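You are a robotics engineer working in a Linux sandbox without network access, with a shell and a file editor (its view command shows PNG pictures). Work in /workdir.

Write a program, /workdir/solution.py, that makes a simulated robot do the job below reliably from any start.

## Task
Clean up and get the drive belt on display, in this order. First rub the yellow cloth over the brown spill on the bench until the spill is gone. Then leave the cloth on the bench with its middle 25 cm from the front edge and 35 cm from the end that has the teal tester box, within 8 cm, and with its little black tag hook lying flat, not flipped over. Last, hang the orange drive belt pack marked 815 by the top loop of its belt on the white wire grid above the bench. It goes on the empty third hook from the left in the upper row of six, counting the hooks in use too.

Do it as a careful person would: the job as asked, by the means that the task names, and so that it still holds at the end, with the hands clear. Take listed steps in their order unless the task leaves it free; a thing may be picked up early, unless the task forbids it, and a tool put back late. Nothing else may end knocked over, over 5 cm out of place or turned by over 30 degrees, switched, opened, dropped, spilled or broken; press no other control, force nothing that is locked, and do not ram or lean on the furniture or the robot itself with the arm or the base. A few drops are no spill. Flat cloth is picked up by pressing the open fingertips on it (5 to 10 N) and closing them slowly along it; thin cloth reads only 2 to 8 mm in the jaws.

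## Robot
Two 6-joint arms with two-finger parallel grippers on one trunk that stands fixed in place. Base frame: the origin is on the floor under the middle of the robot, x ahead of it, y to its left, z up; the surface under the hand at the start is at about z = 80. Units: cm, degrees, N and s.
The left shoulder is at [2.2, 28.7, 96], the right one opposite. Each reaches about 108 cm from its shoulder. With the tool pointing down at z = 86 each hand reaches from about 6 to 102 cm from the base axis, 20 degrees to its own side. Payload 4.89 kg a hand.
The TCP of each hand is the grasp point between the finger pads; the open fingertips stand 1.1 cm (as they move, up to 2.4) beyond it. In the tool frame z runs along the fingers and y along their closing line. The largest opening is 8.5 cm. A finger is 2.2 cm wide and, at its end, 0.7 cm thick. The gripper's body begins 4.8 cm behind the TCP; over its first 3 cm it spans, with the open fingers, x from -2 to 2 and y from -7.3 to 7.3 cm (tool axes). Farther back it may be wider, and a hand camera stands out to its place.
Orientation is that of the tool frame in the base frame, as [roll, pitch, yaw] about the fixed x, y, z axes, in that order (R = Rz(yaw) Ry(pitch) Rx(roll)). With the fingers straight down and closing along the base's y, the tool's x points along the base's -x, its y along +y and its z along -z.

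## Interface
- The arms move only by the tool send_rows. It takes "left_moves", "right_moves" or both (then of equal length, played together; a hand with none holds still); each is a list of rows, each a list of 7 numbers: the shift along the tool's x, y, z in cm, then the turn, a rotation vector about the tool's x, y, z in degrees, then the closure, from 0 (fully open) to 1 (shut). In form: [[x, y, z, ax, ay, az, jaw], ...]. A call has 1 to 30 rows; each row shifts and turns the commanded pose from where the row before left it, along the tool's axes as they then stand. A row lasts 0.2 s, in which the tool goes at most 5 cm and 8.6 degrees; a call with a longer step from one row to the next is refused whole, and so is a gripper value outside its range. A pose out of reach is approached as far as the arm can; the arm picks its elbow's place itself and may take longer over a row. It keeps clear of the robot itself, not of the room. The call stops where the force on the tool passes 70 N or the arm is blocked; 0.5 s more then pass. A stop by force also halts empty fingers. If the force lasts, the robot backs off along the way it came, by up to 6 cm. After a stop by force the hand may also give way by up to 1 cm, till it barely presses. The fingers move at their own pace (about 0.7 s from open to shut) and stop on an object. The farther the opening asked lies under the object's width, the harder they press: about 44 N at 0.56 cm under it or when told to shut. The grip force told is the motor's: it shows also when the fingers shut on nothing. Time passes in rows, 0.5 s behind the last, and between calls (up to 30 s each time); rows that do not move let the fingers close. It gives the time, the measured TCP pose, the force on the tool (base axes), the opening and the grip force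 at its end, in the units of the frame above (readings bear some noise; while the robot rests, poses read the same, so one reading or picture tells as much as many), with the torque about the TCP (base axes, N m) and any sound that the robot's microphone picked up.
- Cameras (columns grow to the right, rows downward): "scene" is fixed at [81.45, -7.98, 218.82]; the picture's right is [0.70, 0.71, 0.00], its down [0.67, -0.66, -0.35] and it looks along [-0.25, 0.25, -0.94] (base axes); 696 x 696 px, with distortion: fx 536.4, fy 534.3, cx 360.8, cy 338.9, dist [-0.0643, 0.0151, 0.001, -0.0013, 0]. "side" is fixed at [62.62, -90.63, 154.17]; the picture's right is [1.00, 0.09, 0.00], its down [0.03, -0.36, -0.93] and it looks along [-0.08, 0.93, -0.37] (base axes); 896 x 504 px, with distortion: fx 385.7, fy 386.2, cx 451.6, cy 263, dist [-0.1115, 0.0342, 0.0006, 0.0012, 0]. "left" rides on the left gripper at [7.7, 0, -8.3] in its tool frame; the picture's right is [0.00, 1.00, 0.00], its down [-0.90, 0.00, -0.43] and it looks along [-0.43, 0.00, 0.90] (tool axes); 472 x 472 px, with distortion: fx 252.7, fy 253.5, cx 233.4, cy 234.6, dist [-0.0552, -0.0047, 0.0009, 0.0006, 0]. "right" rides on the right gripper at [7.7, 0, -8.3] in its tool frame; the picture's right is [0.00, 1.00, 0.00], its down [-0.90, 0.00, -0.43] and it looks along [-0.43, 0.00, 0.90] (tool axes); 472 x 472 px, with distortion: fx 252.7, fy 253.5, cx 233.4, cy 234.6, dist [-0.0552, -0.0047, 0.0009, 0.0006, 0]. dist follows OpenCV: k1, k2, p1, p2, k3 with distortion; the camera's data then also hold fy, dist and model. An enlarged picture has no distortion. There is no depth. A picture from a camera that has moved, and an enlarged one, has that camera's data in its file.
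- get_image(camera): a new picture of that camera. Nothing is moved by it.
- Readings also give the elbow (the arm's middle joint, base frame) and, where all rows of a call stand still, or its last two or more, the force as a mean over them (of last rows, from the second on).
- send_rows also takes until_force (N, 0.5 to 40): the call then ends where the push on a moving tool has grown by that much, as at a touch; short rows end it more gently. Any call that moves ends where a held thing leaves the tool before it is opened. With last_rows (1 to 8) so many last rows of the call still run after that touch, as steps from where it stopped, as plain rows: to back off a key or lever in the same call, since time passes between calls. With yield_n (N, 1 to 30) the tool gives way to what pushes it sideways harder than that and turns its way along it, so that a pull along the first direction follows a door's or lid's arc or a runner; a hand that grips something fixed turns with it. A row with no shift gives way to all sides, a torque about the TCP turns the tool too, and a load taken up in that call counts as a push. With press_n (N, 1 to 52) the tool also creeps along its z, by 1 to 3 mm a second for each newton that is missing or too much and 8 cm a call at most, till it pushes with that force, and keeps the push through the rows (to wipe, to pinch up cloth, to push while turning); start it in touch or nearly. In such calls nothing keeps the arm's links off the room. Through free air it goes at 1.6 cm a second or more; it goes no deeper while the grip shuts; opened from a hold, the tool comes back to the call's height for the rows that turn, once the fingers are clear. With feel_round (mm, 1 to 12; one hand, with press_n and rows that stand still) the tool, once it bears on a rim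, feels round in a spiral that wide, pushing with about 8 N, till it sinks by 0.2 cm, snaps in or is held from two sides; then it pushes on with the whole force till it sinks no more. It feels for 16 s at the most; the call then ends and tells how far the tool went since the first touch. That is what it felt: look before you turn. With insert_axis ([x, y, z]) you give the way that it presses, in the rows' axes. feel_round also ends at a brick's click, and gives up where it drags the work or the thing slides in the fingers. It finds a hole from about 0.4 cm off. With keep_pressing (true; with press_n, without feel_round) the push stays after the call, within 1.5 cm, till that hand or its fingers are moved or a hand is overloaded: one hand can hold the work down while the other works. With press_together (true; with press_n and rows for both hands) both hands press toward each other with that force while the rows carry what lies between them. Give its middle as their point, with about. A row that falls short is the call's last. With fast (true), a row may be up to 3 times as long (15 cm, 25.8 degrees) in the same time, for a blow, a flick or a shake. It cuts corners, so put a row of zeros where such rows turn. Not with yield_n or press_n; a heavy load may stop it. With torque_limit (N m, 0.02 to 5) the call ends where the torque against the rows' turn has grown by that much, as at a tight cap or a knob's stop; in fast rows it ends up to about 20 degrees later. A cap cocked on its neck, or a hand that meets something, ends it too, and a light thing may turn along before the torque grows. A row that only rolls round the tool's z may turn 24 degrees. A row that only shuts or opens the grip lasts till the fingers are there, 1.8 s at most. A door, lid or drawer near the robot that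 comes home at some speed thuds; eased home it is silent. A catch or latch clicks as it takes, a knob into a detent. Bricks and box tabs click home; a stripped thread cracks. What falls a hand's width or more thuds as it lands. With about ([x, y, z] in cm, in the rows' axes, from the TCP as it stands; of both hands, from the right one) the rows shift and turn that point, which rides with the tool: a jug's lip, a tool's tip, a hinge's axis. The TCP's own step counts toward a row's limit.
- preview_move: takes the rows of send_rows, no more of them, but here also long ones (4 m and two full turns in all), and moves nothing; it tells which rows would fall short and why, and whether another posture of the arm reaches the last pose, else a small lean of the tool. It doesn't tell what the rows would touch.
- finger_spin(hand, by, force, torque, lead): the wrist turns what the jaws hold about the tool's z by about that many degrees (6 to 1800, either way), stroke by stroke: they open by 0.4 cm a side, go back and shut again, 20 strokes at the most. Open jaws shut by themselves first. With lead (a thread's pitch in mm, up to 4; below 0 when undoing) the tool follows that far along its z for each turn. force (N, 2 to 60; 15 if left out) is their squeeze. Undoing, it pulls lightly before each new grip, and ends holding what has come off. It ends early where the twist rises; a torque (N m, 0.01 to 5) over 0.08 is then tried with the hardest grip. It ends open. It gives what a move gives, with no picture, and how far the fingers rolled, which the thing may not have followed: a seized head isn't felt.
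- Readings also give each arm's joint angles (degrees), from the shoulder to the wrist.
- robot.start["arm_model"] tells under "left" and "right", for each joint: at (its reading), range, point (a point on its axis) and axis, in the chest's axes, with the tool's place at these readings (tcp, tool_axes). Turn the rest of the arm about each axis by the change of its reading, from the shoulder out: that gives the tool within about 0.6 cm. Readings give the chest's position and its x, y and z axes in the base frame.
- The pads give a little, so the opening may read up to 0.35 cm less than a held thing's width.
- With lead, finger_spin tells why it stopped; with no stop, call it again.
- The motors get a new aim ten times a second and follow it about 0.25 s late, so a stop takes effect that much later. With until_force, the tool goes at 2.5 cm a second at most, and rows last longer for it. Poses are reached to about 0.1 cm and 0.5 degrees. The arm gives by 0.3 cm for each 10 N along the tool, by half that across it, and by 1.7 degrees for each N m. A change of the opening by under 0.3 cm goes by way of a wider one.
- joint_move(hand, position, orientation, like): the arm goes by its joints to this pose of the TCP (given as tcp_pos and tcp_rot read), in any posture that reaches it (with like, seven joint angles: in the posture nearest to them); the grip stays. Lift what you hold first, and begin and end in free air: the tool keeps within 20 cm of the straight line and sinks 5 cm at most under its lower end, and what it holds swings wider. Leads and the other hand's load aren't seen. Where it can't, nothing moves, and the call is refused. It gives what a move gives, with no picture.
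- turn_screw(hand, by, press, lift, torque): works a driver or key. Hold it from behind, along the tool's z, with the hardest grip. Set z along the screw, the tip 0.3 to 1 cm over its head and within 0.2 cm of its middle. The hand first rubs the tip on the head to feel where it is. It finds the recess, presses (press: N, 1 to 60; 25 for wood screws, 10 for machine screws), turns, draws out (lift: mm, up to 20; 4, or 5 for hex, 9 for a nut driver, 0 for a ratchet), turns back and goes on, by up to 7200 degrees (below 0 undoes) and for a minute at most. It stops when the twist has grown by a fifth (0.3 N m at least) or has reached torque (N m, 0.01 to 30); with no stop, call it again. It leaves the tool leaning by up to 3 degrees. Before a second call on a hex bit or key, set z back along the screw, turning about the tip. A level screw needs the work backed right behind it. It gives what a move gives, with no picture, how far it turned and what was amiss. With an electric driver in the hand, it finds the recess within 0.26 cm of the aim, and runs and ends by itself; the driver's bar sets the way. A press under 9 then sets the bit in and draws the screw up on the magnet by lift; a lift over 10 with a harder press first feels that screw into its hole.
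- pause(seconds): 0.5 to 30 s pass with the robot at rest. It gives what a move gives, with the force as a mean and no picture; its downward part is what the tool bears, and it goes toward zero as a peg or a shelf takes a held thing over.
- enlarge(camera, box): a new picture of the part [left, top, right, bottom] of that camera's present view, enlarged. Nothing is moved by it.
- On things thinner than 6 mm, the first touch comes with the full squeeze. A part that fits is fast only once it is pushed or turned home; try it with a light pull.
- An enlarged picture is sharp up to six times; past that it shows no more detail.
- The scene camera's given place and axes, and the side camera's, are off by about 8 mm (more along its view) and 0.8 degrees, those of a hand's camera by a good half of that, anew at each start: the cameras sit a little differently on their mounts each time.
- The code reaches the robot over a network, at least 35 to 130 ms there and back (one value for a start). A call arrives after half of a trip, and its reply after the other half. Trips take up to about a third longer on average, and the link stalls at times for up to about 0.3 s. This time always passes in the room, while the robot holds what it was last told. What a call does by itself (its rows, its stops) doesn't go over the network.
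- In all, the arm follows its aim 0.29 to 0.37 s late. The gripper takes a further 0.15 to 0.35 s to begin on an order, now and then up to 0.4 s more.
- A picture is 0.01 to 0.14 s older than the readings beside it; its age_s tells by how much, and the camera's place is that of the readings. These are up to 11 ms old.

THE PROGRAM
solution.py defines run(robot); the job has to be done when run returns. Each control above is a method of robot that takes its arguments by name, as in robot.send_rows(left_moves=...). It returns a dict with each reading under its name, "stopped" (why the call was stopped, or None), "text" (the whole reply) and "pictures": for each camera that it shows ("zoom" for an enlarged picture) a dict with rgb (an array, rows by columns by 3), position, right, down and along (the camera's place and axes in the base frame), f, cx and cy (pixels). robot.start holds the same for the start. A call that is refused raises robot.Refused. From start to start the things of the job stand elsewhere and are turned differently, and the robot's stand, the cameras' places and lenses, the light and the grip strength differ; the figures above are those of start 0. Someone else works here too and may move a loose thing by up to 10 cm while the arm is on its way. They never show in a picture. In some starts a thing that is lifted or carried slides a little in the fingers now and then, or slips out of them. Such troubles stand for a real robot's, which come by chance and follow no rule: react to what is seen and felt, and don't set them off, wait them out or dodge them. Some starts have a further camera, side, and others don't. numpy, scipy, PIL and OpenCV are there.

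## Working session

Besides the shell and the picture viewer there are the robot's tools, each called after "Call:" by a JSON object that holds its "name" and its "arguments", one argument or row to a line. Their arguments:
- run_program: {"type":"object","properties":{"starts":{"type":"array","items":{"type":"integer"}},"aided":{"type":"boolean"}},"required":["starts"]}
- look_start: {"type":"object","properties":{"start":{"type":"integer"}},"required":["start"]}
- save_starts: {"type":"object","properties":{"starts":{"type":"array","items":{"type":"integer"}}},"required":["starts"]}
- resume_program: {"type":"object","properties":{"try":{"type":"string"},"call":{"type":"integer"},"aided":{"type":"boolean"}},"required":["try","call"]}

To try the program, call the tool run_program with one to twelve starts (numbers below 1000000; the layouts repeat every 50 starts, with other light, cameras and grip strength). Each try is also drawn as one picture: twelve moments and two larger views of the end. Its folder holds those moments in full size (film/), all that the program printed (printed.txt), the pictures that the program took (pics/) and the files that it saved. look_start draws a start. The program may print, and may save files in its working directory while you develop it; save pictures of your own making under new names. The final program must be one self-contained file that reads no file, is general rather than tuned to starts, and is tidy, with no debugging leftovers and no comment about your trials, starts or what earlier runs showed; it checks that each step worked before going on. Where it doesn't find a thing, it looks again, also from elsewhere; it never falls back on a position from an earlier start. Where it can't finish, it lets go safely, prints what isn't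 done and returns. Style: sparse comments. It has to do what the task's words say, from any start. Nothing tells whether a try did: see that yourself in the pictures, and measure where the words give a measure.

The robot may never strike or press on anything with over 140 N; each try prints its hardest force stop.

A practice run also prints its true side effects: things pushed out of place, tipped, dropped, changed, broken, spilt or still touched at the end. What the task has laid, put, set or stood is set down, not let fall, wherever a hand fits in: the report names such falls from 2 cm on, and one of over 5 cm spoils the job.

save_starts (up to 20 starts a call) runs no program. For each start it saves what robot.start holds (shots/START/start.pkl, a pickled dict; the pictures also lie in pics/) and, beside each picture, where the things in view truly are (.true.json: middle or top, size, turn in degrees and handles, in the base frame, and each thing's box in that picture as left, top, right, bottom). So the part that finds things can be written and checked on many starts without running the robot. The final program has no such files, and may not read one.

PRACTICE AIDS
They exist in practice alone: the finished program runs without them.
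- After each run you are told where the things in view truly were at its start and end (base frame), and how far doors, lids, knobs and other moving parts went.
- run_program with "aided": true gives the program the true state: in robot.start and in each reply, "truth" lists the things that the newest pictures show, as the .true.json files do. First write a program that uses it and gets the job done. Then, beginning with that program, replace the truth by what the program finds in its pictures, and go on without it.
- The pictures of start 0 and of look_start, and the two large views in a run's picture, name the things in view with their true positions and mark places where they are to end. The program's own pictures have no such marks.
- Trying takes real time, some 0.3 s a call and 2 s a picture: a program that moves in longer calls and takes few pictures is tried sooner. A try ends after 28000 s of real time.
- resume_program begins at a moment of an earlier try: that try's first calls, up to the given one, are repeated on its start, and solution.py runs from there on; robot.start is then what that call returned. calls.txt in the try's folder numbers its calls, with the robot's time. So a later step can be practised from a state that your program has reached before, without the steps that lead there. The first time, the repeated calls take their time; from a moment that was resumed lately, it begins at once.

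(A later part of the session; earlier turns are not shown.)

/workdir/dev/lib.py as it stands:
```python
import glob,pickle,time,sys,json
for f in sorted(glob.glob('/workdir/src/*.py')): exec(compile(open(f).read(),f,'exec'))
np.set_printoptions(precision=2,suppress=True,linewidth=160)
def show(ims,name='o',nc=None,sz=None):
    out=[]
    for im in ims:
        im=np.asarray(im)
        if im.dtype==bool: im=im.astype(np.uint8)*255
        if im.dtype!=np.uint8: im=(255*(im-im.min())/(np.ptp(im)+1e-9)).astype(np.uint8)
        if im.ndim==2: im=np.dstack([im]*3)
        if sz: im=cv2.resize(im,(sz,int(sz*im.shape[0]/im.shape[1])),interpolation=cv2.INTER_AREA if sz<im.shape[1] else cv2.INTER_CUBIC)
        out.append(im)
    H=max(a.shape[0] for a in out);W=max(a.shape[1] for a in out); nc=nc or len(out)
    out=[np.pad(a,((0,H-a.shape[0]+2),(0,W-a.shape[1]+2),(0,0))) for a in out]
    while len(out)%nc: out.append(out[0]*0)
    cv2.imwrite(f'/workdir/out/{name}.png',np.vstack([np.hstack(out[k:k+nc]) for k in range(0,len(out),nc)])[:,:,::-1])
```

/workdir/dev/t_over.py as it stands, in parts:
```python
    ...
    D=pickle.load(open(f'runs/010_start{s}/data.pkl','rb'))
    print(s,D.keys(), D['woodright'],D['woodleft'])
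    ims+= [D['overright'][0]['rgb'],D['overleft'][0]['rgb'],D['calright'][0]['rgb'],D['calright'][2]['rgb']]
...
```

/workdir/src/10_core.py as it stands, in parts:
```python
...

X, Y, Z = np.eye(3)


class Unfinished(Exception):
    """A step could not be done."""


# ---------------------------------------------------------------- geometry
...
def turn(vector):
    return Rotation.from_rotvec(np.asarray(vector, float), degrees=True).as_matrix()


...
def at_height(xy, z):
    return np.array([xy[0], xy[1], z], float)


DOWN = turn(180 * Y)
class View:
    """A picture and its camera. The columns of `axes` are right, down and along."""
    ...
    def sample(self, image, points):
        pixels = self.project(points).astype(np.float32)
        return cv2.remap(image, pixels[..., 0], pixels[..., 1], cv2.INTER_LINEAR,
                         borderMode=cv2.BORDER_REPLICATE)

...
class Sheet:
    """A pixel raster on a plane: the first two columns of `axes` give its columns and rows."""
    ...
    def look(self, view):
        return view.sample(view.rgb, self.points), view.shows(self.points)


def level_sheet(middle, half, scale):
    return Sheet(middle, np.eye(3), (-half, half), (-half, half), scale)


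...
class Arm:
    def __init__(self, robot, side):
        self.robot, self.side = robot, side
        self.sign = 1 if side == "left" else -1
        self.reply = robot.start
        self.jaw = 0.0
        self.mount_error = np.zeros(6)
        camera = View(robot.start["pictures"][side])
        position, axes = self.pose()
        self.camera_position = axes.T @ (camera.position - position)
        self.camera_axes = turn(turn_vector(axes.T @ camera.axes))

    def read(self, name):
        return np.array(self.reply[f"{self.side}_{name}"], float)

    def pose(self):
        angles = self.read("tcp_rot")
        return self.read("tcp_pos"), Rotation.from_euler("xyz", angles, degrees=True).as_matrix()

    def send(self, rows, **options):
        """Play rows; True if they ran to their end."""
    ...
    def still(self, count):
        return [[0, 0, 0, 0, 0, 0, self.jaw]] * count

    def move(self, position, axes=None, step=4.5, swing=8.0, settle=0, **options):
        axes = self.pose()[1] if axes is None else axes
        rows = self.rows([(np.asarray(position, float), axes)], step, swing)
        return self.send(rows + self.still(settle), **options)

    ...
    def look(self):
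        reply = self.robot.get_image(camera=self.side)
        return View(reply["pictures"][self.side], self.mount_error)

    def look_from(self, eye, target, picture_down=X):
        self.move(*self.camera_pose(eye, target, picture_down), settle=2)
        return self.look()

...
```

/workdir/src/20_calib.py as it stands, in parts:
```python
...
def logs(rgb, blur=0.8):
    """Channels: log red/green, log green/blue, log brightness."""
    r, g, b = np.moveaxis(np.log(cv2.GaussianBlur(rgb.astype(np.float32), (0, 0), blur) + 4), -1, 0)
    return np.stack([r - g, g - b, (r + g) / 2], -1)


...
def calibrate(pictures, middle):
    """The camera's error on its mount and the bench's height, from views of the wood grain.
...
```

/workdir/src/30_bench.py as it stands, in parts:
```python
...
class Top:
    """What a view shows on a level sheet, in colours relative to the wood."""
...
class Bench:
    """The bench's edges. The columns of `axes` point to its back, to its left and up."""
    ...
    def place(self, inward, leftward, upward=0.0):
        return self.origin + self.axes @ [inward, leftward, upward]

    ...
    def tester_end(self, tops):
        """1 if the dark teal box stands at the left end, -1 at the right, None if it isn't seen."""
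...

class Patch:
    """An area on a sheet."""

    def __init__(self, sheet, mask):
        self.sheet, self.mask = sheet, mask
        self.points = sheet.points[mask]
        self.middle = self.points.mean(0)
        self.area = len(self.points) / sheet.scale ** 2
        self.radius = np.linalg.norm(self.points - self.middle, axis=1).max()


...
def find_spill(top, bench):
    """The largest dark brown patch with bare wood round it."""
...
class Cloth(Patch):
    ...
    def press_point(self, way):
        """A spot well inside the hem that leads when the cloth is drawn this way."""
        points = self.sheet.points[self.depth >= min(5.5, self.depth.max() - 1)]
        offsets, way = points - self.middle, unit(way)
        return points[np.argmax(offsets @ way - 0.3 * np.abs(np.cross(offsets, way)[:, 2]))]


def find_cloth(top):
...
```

View /workdir/out/o.png

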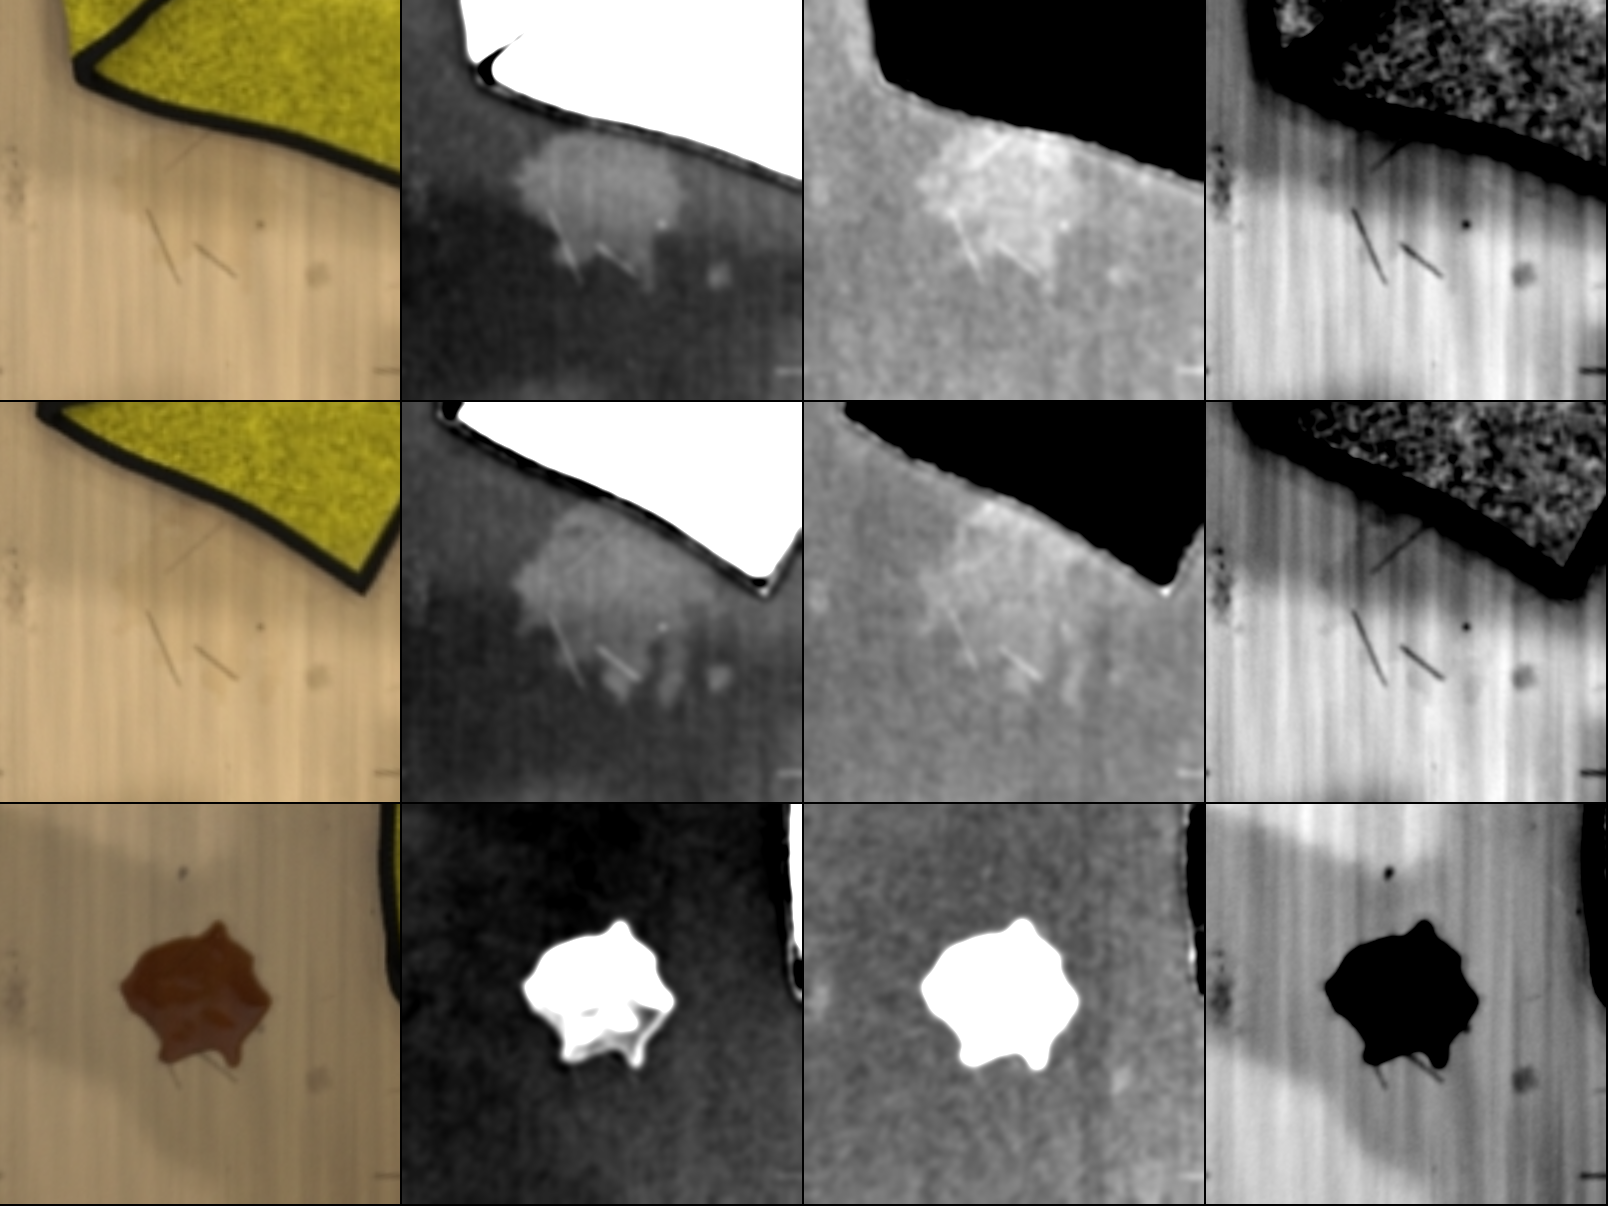

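```bash
cd /workdir; cat > src/60_survey.py <<'E'


# ---------------------------------------------------------------- the job

class Workplace:
    """The arms with their calibrated cameras, and the bench."""

    def __init__(self, robot):
        self.robot = robot
        self.arms = {1: Arm(robot, "left"), -1: Arm(robot, "right")}
        self.bench = None

    def park(self, arm):
        arm.move([45, 42 * arm.sign, 118], DOWN)

    def calibrate_camera(self, arm):
        pictures = []
        for x, y in ((60, 28), (52, 20), (66, 36)):
            spot = np.array([x, y * arm.sign, TOLD_HEIGHT])
            for offset, yaw in (([-22, 0, 28], 0), ([-6, -16, 30], 65), ([4, 0, 30], 0),
                                ([-6, 16, 30], -65)):
                pictures.append(arm.look_from(spot + offset, spot, turn(yaw * Z) @ X).picture)
            arm.mount_error, height, marks, arm.wood = calibrate(pictures, spot)
            if marks > 200:
                return height
        raise Unfinished(f"the {arm.side} camera could not be calibrated")

    def overviews(self, arm, shift=0):
        """Views of this arm's half of the bench, one after the other."""
        for eye, target in (([46, 22, 140], [58, 22, 80]), ([48, 34, 136], [105, 40, 80]),
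                            ([46, 48, 138], [60, 62, 80])):
            mirror, step = np.array([1, arm.sign, 1]), shift * (X - arm.sign * Y)
            yield arm.look_from(eye * mirror + step / 2, target * mirror + step)
        self.park(arm)

    def survey(self):
        for arm in self.arms.values():
            self.park(arm)
        heights = []
        for arm in self.arms.values():
            heights.append(self.calibrate_camera(arm))
            self.park(arm)
        self.plan = Sheet(np.mean(heights) * Z, np.eye(3), (0, 135), (-125, 135), 3)
        self.tops = []
        for shift in (0, 8, -8):
            self.tops += [Top(view, self.plan, arm.wood) for arm in self.arms.values()
                          for view in self.overviews(arm, shift)]
            self.bench = measure_bench(self.tops)
            self.tester_end = self.bench and self.bench.tester_end(self.tops)
            if self.tester_end:
                return
        raise Unfinished("the bench with its tester box was not found")

    def search(self, find, what):
        """Look over the whole bench from several places until `find` finds something."""
        for shift in (0, 8, -8):
            for arm in self.arms.values():
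                self.park(arm)
            for arm in self.arms.values():
                for view in self.overviews(arm, shift):
                    found = find(Top(view, self.plan, arm.wood))
                    if found is not None:
                        self.park(arm)
                        return found
        raise Unfinished(f"{what} was not found")

    def look_down(self, arm, middle, half):
        """A view of the square round `middle`, all of it clear of the fingers."""
        back = self.bench.back
        return arm.look_from(middle + half * (2.4 * Z - 0.45 * back), middle + half * back, back)
E
cat > src/70_cloth.py <<'E'


class ClothWork:
    """Wiping and placing. The cloth is pressed down with the fingertips and slid, so it stays flat."""

    def __init__(self, place):
        self.place, self.bench = place, place.bench
        end = place.tester_end
        self.goal = self.bench.place(CLOTH_FROM_FRONT, self.bench.ends[end] - end * CLOTH_FROM_END)
        self.arm = place.arms[end]
        self.spill = self.first_seen(lambda top: find_spill(top, self.bench), "the spill")
        self.cloth = self.first_seen(find_cloth, "the cloth")

    def first_seen(self, find, what):
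        found = [patch for patch in map(find, self.place.tops) if patch is not None]
        return max(found, key=lambda patch: patch.area) if found else self.place.search(find, what)

    def see_cloth(self, near=None):
        near = self.cloth.middle if near is None else near
        for half in (22, 24, 26, 26):
            view = self.place.look_down(self.arm, at_height(near, self.bench.height), half)
            sheet = level_sheet(at_height(near, self.bench.height + 0.4), 40, 5)
            cloth = find_cloth(Top(view, sheet, self.arm.wood))
            if cloth is not None and cloth.in_full_view:
                self.cloth = cloth
                return cloth
            near = (cloth or self.place.search(find_cloth, "the cloth")).middle
        raise Unfinished("the cloth could not be seen whole")

    def press_at(self, spot):
        """Set the fingertips down on the cloth; False if it is no longer there."""
        arm = self.arm
        arm.move(spot + 14 * Z, DOWN)
        arm.move(spot + 5.5 * Z, DOWN, settle=2)
        top = Top(arm.look(), level_sheet(spot, 3.5, 5), arm.wood)
        if (top.yellow[top.shown] > 0.4).mean() < 0.9:
            return False
        arm.jaw = WIPING_JAW
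        arm.send(arm.still(2))
        arm.move(spot, DOWN, step=0.5, until_force=4)
        arm.send(arm.still(4), press_n=WIPING_FORCE)
        return True

    def slide(self, points):
        height = self.arm.pose()[0][2]
        rows = self.arm.rows([(at_height(point, height), DOWN) for point in points], step=1.5)
        return self.arm.send(rows, press_n=WIPING_FORCE)

    def lift_off(self):
        arm = self.arm
        clear = at_height(arm.pose()[0], self.bench.height + 9)
        for _ in range(3):
            if arm.move(clear, DOWN, step=1.5):
                break
        arm.jaw = 0.0
        arm.send(arm.still(2))

    def rub(self, spot):
        if not self.press_at(spot):
            return
        middle, reach = self.spill.middle, self.spill.radius
        strokes = [middle + self.bench.axes @ [end * (reach + 0.5), lane * reach, 0]
                   for lane in (-0.5, 0.5, 0, 0) for end in (-1, 1)]
        self.slide([middle] + strokes + [middle - reach * self.bench.back])
        self.lift_off()

    def draw(self, goal):
        """Draw the cloth by its leading part till its middle should be at `goal`."""
        shift = (goal - self.cloth.middle) * [1, 1, 0]
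        spot = self.cloth.press_point(shift)
        if self.press_at(spot):
            self.slide([spot + shift])
            self.lift_off()
        return self.see_cloth(goal)
E
python - <<'E'
import re
s=open('/workdir/src/10_core.py').read()
s=s.replace('''X, Y, Z = np.eye(3)

''','''X, Y, Z = np.eye(3)

TOLD_HEIGHT = 80.0
CLOTH_FROM_FRONT, CLOTH_FROM_END = 25.0, 35.0
WIPING_JAW, WIPING_FORCE = 0.4, 9

''')
s=s.replace('''        self.mount_error = np.zeros(6)
        camera =''','''        self.mount_error = np.zeros(6)
        self.wood = None
        camera =''')
open('/workdir/src/10_core.py','w').write(s)
s=open('/workdir/src/30_bench.py').read()
s=s.replace('''class Patch:''','''def measure_bench(tops):
    try:
        return Bench(tops)
    except Unfinished:
        return None


class Patch:''')
open('/workdir/src/30_bench.py','w').write(s)
E
cat > dev/dbg.py <<'E'


import pickle, time
np.set_printoptions(precision=2,suppress=True,linewidth=160)
def brief(a,t=''):
    r=a.reply;h=a.side
    print(t,r['time'],r[h+'_tcp_pos'],'F',r[h+'_ft_force'],'M',r[h+'_moment'],'gap',r[h+'_finger_gap'],r[h+'_finger_force'],(r['stopped'] or '')[:90],[l[:200] for l in r['text'].split('\n') if not l.startswith(('left_','right_','chest','time','stopped')) and 'allow a turn' not in l] or '')
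KEEP={}
def keep(name,x):
    KEEP.setdefault(name,[]).append(x); pickle.dump(KEEP,open('data.pkl','wb'))
E
cat > dev/tail_wipe.py <<'E'
def run(robot):
    P=Workplace(robot); P.survey(); b=P.bench
    print(b.origin,b.back,b.depth,b.ends,P.tester_end)
    W=ClothWork(P); arm=W.arm
    keep('cal',(arm.mount_error,arm.wood,W.spill.middle,W.spill.radius))
    print(W.goal,W.spill.middle,W.spill.radius)
    def film(tag):
        v=P.look_down(arm,W.spill.middle,10); keep('film',v.picture)
        r=robot.get_image(camera='right'); print(tag,r['time'] if 'time' in r else '',[(t['centre'],t.get('yaw'),t.get('tilt')) for t in r['truth'] if 'cloth' in t['name']])
    film('start')
    c=W.see_cloth(); print(c.middle,c.area)
    for k in range(3):
        way=W.spill.middle-W.cloth.middle
        W.rub(W.cloth.press_point(way)); brief(arm,'rubbed')
        c=W.see_cloth(W.spill.middle+[8,0,0]); print(c.middle,c.area); keep('cloth',arm.look().picture)
        c=W.draw(W.goal); print(c.middle,c.area); keep('cloth',arm.look().picture)
        film('after%d'%k)
    robot.pause(seconds=30); robot.pause(seconds=30); film('waited')
E
cat src/*.py dev/dbg.py dev/tail_wipe.py > solution.py
```

```text
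(no output)
```

Call:
{"name": "run_program", "arguments": {
  "starts": [0],
  "aided": true
}}

```text
start 0: the program ran to its end; ended at 295 s after 135 calls; force stops 0; side effects: none; picture: runs/013_start0/film.png
truly, at the start (base frame, cm): microfibre cloth middle [69.0, -11.0, 80.5]; bench top top [65.0, 15.0, 80.0], turned -180.0 degrees; 815 drive belt pack middle [63.9, 28.1, 81.1], turned -136.0 degrees; third upper bench hook top [98.0, 22.5, 143.0], turned -90.0 degrees
truly, at the end (base frame, cm): microfibre cloth middle [51.1, -29.5, 80.7]; bench top top [65.0, 15.0, 80.0], turned -180.0 degrees; 815 drive belt pack middle [63.9, 28.1, 81.1], turned -136.0 degrees; third upper bench hook top [98.0, 22.5, 143.0], turned -90.0 degrees; cloth hook middle [65.3, -32.3, 80.2], turned 38.0 degrees; front brake pad pack middle [59.2, 45.7, 80.5], turned -87.0 degrees; bearing pack middle [58.4, 60.9, 80.6], turned -93.0 degrees
truly, parts that move: plugs drawer slides from 0 (shut) to 330 (open) mm: 0 at the start, 0 to 0 on the way, 0 at the end; tester power switch turns from -12 (shut) to 12 (open) degrees: -12 at the start, -12 to -12 on the way, -12 at the end; degreaser spray bottle trigger turns from 0 (shut) to 20 (open) degrees: -0 at the start, -0 to -0 on the way, -0 at the end; sundries drawer slides from 0 (shut) to 330 (open) mm: 0 at the start, 0 to 0 on the way, 0 at the end
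[25.26  0.04 79.96] [ 1.  0. -0.] 79.54722871045772 {1: np.float64(94.88846545468238), -1: np.float64(-65.07588384469358)} -1
[ 50.31 -30.    79.96] [44.93 -7.56 79.96] 3.6692162185050026
start  [([69.0, -11.0, 80.5], None, None), ([83.8, -27.4, 80.2], -139.0, 0)]
[ 69.66 -11.93  80.36] 737.8
rubbed 93.5 [41.26, -7.65, 88.66] F [0.4, 0.1, -1.1] M [0.0, -0.02, 0.01] gap 8.52 0.1  
[50.74 -6.41 80.36] 719.12
[ 51.88 -28.76  80.36] 650.56
after0  [([50.6, -27.5, 80.7], None, None), ([61.7, -41.9, 80.2], -18.0, 0)]
rubbed 148.5 [41.33, -7.72, 88.67] F [0.7, -0.1, 0.3] M [-0.01, 0.0, -0.02] gap 8.51 0.1  
[ 42.65 -14.54  80.36] 525.32
[ 50.31 -28.29  80.36] 631.64
after1  [([50.1, -28.9, 80.7], None, None), ([65.0, -32.5, 80.2], 24.0, 0)]
rubbed 203.9 [41.3, -7.59, 88.52] F [-0.4, -0.9, -0.3] M [-0.02, -0.02, 0.01] gap 8.46 0.1  
[ 44.96 -13.27  80.36] 620.76
[ 51.13 -28.64  80.36] 616.52
after2  [([51.1, -29.5, 80.7], None, None), ([65.3, -32.3, 80.2], 38.0, 0)]
waited  [([51.1, -29.5, 80.7], None, None), ([65.3, -32.3, 80.2], 38.0, 0)]
```

```bash
cd /workdir; cat > dev/t_res.py <<'E'
exec(open('/workdir/dev/lib.py').read())
D=pickle.load(open(sys.argv[1]+'/data.pkl','rb'))
e,w,m,r=D['cal'][0]
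ims=[];a=[];b=[]
for pic in D['film']:
    sh=level_sheet(m,10,15)
    top=Top(View(pic,e),sh,w)
    rgb=sh.look(View(pic,e))[0]
    y=cv2.GaussianBlur(top.yellow,(0,0),3); rr=cv2.GaussianBlur(top.red,(0,0),3)
    d=np.linalg.norm(sh.uv,axis=-1); i=d<2.5; o=(d>5)&(d<8)&top.wood
    ims+=[rgb];a+=[np.clip(y,-.05,.15)];b+=[np.clip(rr,-.05,.05)]
    print(np.median(y[i])-np.median(y[o]),np.median(rr[i])-np.median(rr[o]))
show(ims+a+b,'o',len(ims),300)
show([p['rgb'] for p in D['cloth']],'o2',3,472)
E
python dev/t_res.py runs/013_start0
```

```text
0.5733679 0.41632187
0.0031547733 0.004869336
0.0069641583 0.004878765
0.0071630534 0.00595296
0.0072060637 0.005450931
```

View /workdir/out/o.png

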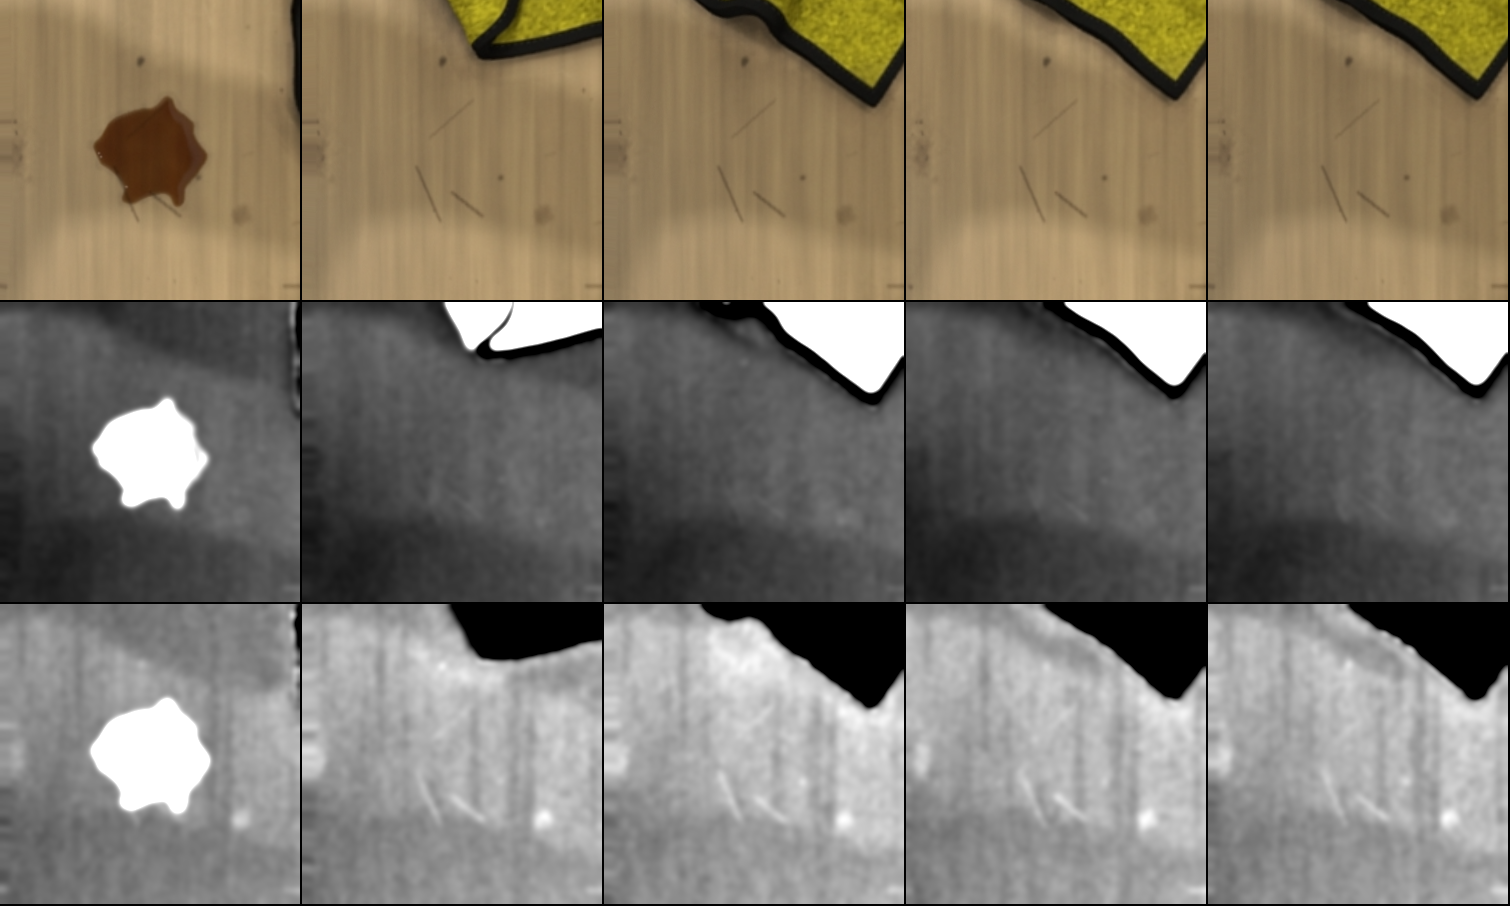

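View /workdir/out/o2.png

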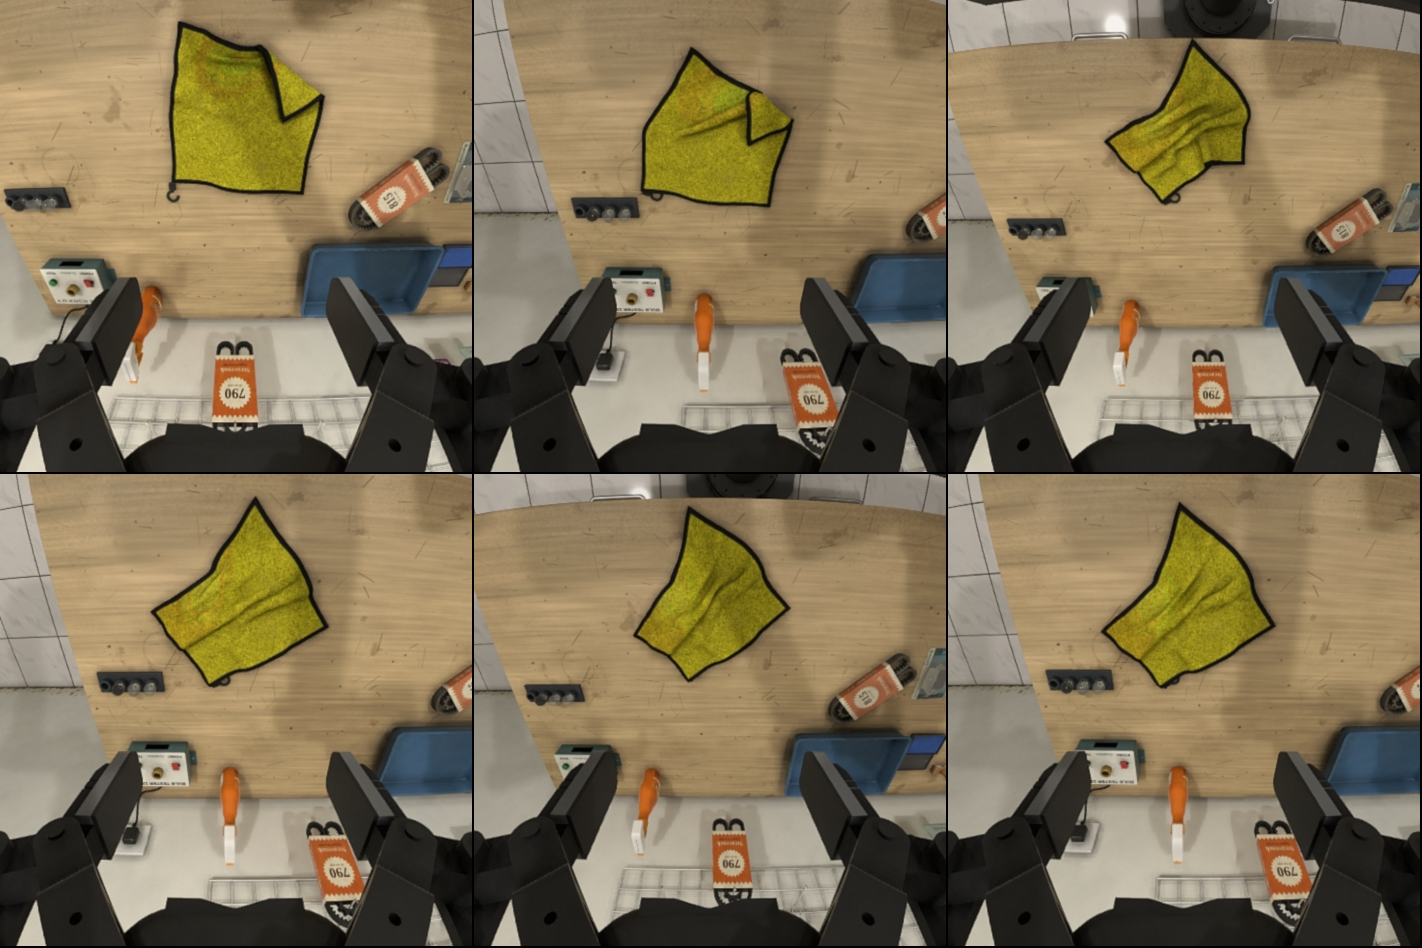

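```bash
cd /workdir; cat > dev/t_p0.py <<'E'
exec(open('/workdir/dev/lib.py').read())
ims=[]
for s in (0,8,27):
    D=pickle.load(open(f'runs/010_start{s}/data.pkl','rb'))
    ims+=[p['rgb'] for p in D['pack']]
    print([p['rgb'].shape for p in D['pack']])
rd=lambda f:cv2.imread(f)[:,:,::-1]
ims+=[rd('runs/012_start1/pics/029_left.png'),rd('runs/011_start27/pics/029_zoom.png'),rd('runs/011_start27/pics/039_zoom.png') if glob.glob('runs/011_start27/pics/039_zoom.png') else ims[0]]
show(ims,'o',6,300)
E
ls runs/011_start27/pics | grep png | tr '\n' ' '; python dev/t_p0.py; cat runs/011_start27/pics/029_zoom.json; cat runs/011_start27/printed.txt | cut -c1-220; tail -42 runs/011_start27/solution.py
```

```text
000_left.png 000_right.png 000_scene.png 000_side.png 006_left.png 008_left.png 011_left.png 012_scene.png 017_scene.png 021_right.png 022_zoom.png 026_zoom.png 029_zoom.png 030_right.png 033_zoom.png 035_zoom.png 037_zoom.png 040_zoom.png 042_zoom.png 047_right.png 051_zoom.png 052_right.png [(472, 472, 3), (472, 472, 3), (472, 472, 3)]
[(472, 472, 3), (472, 472, 3), (472, 472, 3)]
[(472, 472, 3), (472, 472, 3), (472, 472, 3)]
{"position": [73.17, -3.56, 130.59], "right": [-0.6553, 0.7554, 0.0027], "down": [-0.2112, -0.1867, 0.9595], "along": [0.7252, 0.6281, 0.2819], "f": 761.4, "cx": 147.6, "cy": 305.9, "age_s": 0.028}above 5.5 [56.89, 31.64, 86.06] j [-3.4, 15.6, 0.0, 117.2, 132.9, 90.2, -7.5] F [0.7, 0.2, 0.7] M [-0.01, 0.0, -0.01] gap 3.57 0.1  
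down 7.9 [56.8, 31.64, 82.63] j [-3.5, 19.3, 0.0, 119.0, 138.2, 89.9, -7.4] F [0.0, 0.3, 0.2] M [0.02, 0.04, 0.03] gap 3.57 0.2  
shut 9.8 [56.79, 31.64, 82.63] j [-3.5, 19.3, 0.0, 119.1, 138.3, 89.8, -7.4] F [0.5, 0.6, -0.4] M [-0.01, 0.06, 0.0] gap 2.24 25.6  
lift 12.2 [56.83, 31.54, 99.95] j [-3.4, 5.0, 0.0, 106.1, 110.8, 89.9, -7.2] F [0.2, 0.1, -1.6] M [-0.01, 0.13, -0.03] gap 2.24 25.8  
[{'name': '815 drive belt pack', 'centre': [65.2, 30.9, 98.4], 'size': [8.7, 22.5, 2.2], 'yaw': -94.0, 'tilt': 0, 'foot_top_z': [97.2, 99.6]}]
pause 14.1 [56.83, 31.52, 99.97] j [-3.4, 5.0, 0.0, 106.1, 110.8, 89.9, -7.2] F [-1.1, 0.5, -1.5] M [0.01, 0.11, 0.03] gap 2.24 25.7  
round 15.5 [49.9, 21.93, 104.92] j [8.6, -2.3, 0.0, 106.1, 104.0, 90.2, 8.5] F [0.5, 0.1, -0.7] M [0.0, 0.09, 0.01] gap 2.24 26.0  
up 18.7 [52.08, 22.19, 120.01] j [15.2, -0.6, 0.0, 137.5, 227.1, 105.3, 0.2] F [-0.5, -1.0, -1.1] M [-0.03, 0.01, 0.0] gap 2.24 26.1  
[{'name': '815 drive belt pack', 'centre': [53.7, 22.2, 128.4], 'size': [8.7, 22.5, 2.2], 'yaw': -90.0, 'tilt': 90, 'foot_top_z': [117.2, 139.7]}]
up 20.2 [51.98, 14.95, 119.98] j [38.2, 15.6, 0.0, 117.6, 222.7, 148.2, 0.4] F [-0.6, 0.4, -0.8] M [-0.02, 0.04, 0.01] gap 2.24 25.9  
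station 31.9 [80.24, 2.55, 136.95] j [15.0, 29.4, 0.0, 63.7, 173.0, 64.4, -4.2] F [0.0, -1.1, 0.1] M [0.01, 0.04, -0.01] gap 8.53 0.0  
before 36.7 [91.07, 22.45, 130.34] j [5.6, 30.2, 0.0, 63.8, 162.1, 95.3, 2.3] F [0.3, -0.1, -0.7] M [-0.02, 0.09, -0.01] gap 2.17 25.8  
[{'name': '815 drive belt pack', 'centre': [95.6, 22.4, 137.3], 'size': [8.7, 22.5, 2.2], 'yaw': -90.0, 'tilt': 68, 'foot_top_z': [126.4, 148.1]}]
(-2, 1.15, 22) 39.1 [93.52, 22.59, 129.7] j [5.1, 33.7, 0.0, 58.9, 160.4, 94.5, 2.0] F [0.4, 0.1, -1.0] M [0.03, 0.02, 0.0] gap 2.17 25.7  
(-0.25, 0.3, 22) 41.3 [95.45, 22.53, 128.67] j [5.1, 36.9, 0.0, 55.2, 160.0, 94.4, 2.0] F [-0.3, 0.1, -1.2] M [-0.02, 0.08, -0.01] gap 2.17 25.6  
(0.5, 0.1, 15) 43.7 [97.86, 22.5, 127.7] j [5.1, 41.7, 0.0, 53.3, 169.9, 95.2, 1.2] F [-0.3, 0.2, -1.1] M [-0.05, 0.06, 0.02] gap 2.17 25.7  
(1.5, 0, 5) 46.6 [101.64, 22.51, 126.82] j [4.8, 51.0, 0.0, 44.6, 180.7, 94.7, 0.5] F [0.2, 0.1, -1.6] M [0.01, 0.03, 0.03] gap 2.17 26.1  
(4.5, 0, 0) 49.2 [104.37, 22.5, 126.76] j [4.7, 57.9, 0.0, 33.6, 179.8, 94.7, 0.0] F [1.0, -0.9, 0.9] M [0.0, -0.06, 0.04] gap 2.1 25.6 stopped in row 9 (left hand): the force on the tool changed by as much as was asked;
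lower 50.9 [104.47, 22.46, 126.73] j [4.7, 58.4, 0.0, 33.0, 180.1, 94.7, 0.0] F [1.1, -0.7, 0.6] M [-0.01, 0.03, 0.0] gap 2.1 25.5 stopped in row 4 (left hand): the force on the tool changed by as much as was asked; the 
pause 52.5 [104.39, 22.5, 126.72] j [4.7, 58.1, 0.0, 33.4, 180.1, 94.7, 0.0] F [0.7, -0.4, 2.8] M [0.04, 0.15, 0.01] gap 2.1 25.4  
open 55.4 [104.41, 22.5, 126.69] j [4.7, 58.2, 0.0, 33.4, 180.2, 94.7, 0.0] F [0.5, 1.1, -0.9] M [-0.02, 0.02, -0.02] gap 3.62 0.1  
[{'name': '815 drive belt pack', 'centre': [106.5, 22.5, 134.5], 'size': [8.7, 22.5, 2.2], 'yaw': -90.0, 'tilt': 90, 'foot_top_z': [123.2, 145.7]}]
back 58.0 [96.42, 22.42, 126.59] j [5.3, 43.9, 0.0, 60.1, 192.6, 95.3, 0.0] F [-0.2, 0.5, -1.3] M [-0.01, 0.0, -0.01] gap 3.62 0.1  
[{'name': '815 drive belt pack', 'centre': [106.6, 22.5, 134.5], 'size': [8.7, 22.5, 2.2], 'yaw': -91.0, 'tilt': 90, 'foot_top_z': [123.2, 145.7]}]
        reply = self.robot.enlarge(camera=self.side, box=box)
        return View(reply["pictures"]["zoom"], self.mount_error)

import pickle, time
def brief(a,t=''):
    r=a.reply;h=a.side
    print(t,r['time'],r[h+'_tcp_pos'],'j',r[h+'_joint angles'],'F',r[h+'_ft_force'],'M',r[h+'_moment'],'gap',r[h+'_finger_gap'],r[h+'_finger_force'],(r['stopped'] or '')[:90],[l[:200] for l in r['text'].split('\n') if not l.startswith(('left_','right_','chest','time','stopped')) and 'allow a turn' not in l] or '')
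def run(robot):
    T={t['name']:t for t in robot.start['truth']}
    L,R=Arm(robot,'left'),Arm(robot,'right')
    def tr(cam='scene'):
        print([t for t in robot.get_image(camera=cam)['truth'] if '815' in t['name']])
    c=np.array(T['815 drive belt pack']['centre']); yaw=wrap(T['815 drive belt pack']['yaw']+90); up=turn(yaw*Z)@X
    g=c-8.35*up; A=turn(yaw*Z)@DOWN
    L.jaw=0.58
    L.move(g+[0,0,15],turn(yaw/2*Z)@DOWN)
    L.move(at_height(g,86),A,settle=2); L.move(at_height(g,86),A,settle=2); brief(L,'above')
    L.move(at_height(g,82.6),A,step=0.5,until_force=5,settle=1); brief(L,'down'); L.look()
    L.jaw=1; L.send(L.still(3)); brief(L,'shut'); L.look()
    L.move(at_height(g,100),A,step=2.5); brief(L,'lift'); L.look(); tr()
    L.reply=robot.pause(seconds=1); brief(L,'pause')
    L.move([50,22,105],DOWN); brief(L,'round')
    L.move([52,22,120],turn(-90*Y)@DOWN); brief(L,'up'); tr()
    L.move([52,15,120],turn(20*Z)@turn(-90*Y)@DOWN); brief(L,'up'); 
    R.look_from(np.array([74,-16,128.]),[53,15,128],Z); R.zoom(np.array([53,15,128.]),13)
    bend=np.array(T['third upper bench hook']['top'])+[-4.95,0,-0.18]
    R.move([50,-30,125],turn(-60*Y)@DOWN)
    R.move(*R.camera_pose(bend+[-30,-26,-12],bend,Z),settle=2); brief(R,'station')
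    R.zoom(bend,7)
    hole=np.array([-(8.35+7.83),0,1.5])
    def pose(x,z,th):
        A=turn((th-90)*Y)@DOWN
        return bend+[x,0,z]-A@hole,A
    for k in range(2): L.move(*pose(-4.5,2.0,22),settle=2)
    brief(L,'before'); R.zoom(bend+[-6,0,-5],11); tr('right')
    for w in [(-2,1.15,22),(-0.25,0.3,22),(0.5,0.1,15),(1.5,0,5),(4.5,0,0)]:
        L.move(*pose(*w),step=0.4,swing=2,until_force=5); brief(L,str(w)); R.zoom(bend,5)
    L.move(*pose(4.5,-1.2,0),step=0.15,until_force=3); brief(L,'lower')
    L.reply=robot.pause(seconds=1); brief(L,'pause')
    L.jaw=0.58; L.send(L.still(4)); brief(L,'open'); tr('right')
    p,A=L.pose(); L.move(p-8*X,A,step=1); brief(L,'back')
    L.move(p-25*X,A); R.zoom(bend+[4,0,-8],14); tr('right')
```

View /workdir/out/o.png

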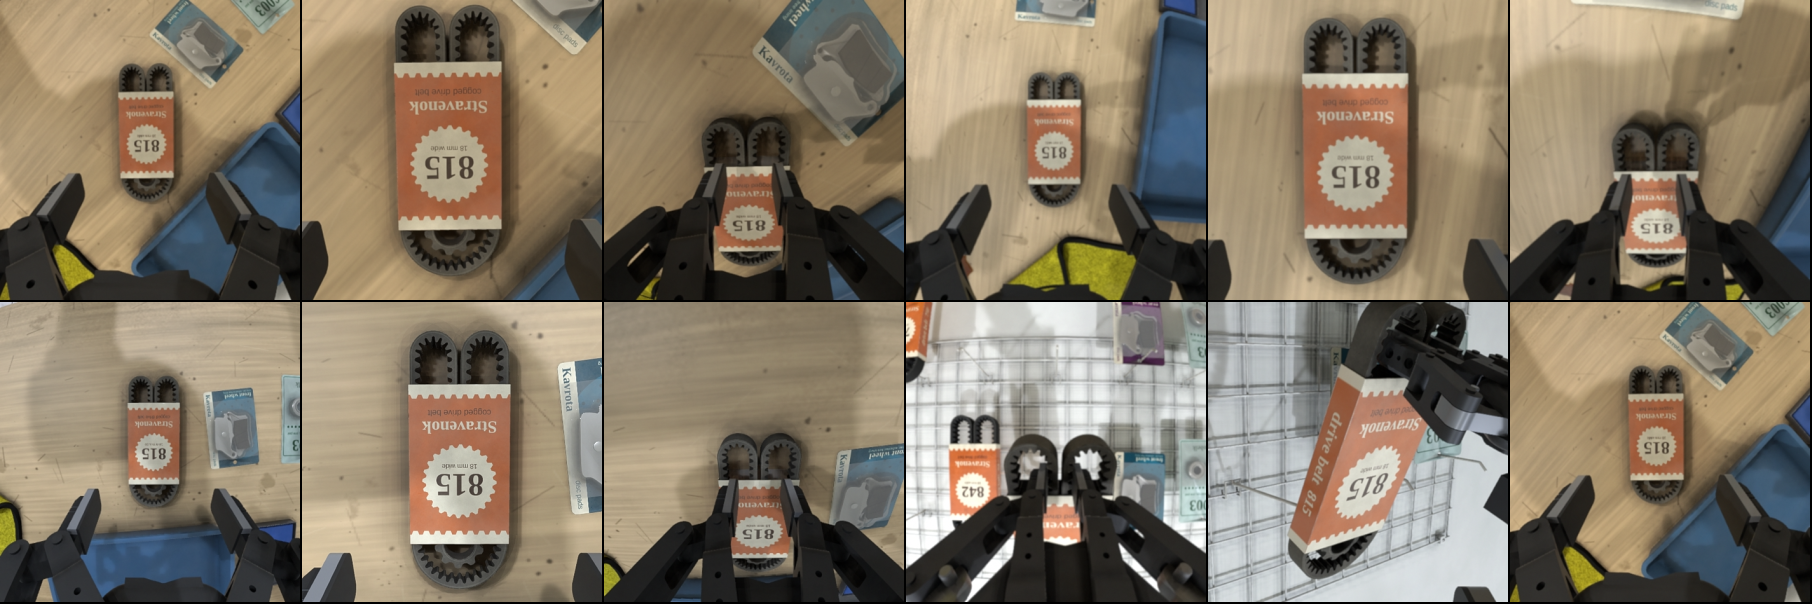

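```bash
cd /workdir; cat > dev/t_p1.py <<'E'
exec(open('/workdir/dev/lib.py').read())
ims=[]
for s in (0,8,27):
    D=pickle.load(open(f'runs/010_start{s}/data.pkl','rb'))
    t=D['truth']['815 drive belt pack']; A=turn(t['yaw']*Z)
    sh=Sheet(np.array(t['centre'])+[0,0,1.1],A,(-5.5,5.5),(-12,12),40)
    v=View(D['pack'][1],D['eleft'])
    rgb=sh.look(v)[0][::-1].copy()
    for k in range(-12,13): cv2.line(rgb,(0,int((12-k)*40)),(12,int((12-k)*40)),(0,0,255),1); cv2.putText(rgb,str(k),(14,int((12-k)*40)+4),0,.4,(0,0,255))
    for k in range(-5,6): cv2.line(rgb,(int((5.5+k)*40),0),(int((5.5+k)*40),12),(0,0,255),1)
    ims.append(rgb)
    tone=logs(v.rgb)-D['woodleft']
    print([v.sample(tone,np.array([[sh.origin+A@[a,b,0]]]))[0,0] for a,b in ((3.5,4.5),(0,4),(0,6.9),(0,10.8),(2.2,-8.5),(6,0))])
ims.append(sh.look(v)[0][::-1]); 
ims[-1]=v.sample(tone,sh.points)[::-1,:,0]
show(ims,'o',4)
E
python dev/t_p1.py
```

```text
[array([ 0.35,  0.1 , -0.2 ], dtype=float32), array([-0.09, -0.12,  0.16], dtype=float32), array([-0.1 , -0.13,  0.31], dtype=float32), array([-0.09, -0.16, -0.63], dtype=float32), array([ 0.03,  0.02, -1.04], dtype=float32), array([ 0.01,  0.01, -0.03], dtype=float32)]
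[array([ 0.35,  0.07, -0.26], dtype=float32), array([-0.09, -0.11,  0.08], dtype=float32), array([-0.09, -0.12,  0.17], dtype=float32), array([-0.1 , -0.16, -0.71], dtype=float32), array([ 0.  , -0.03, -0.42], dtype=float32), array([ 0.02,  0.01, -0.13], dtype=float32)]
[array([ 0.34,  0.12, -0.05], dtype=float32), array([-0.09, -0.11,  0.16], dtype=float32), array([-0.1 , -0.12,  0.33], dtype=float32), array([-0.09, -0.16, -0.62], dtype=float32), array([ 0.06,  0.06, -1.08], dtype=float32), array([ 0.03,  0.01, -0.15], dtype=float32)]
```

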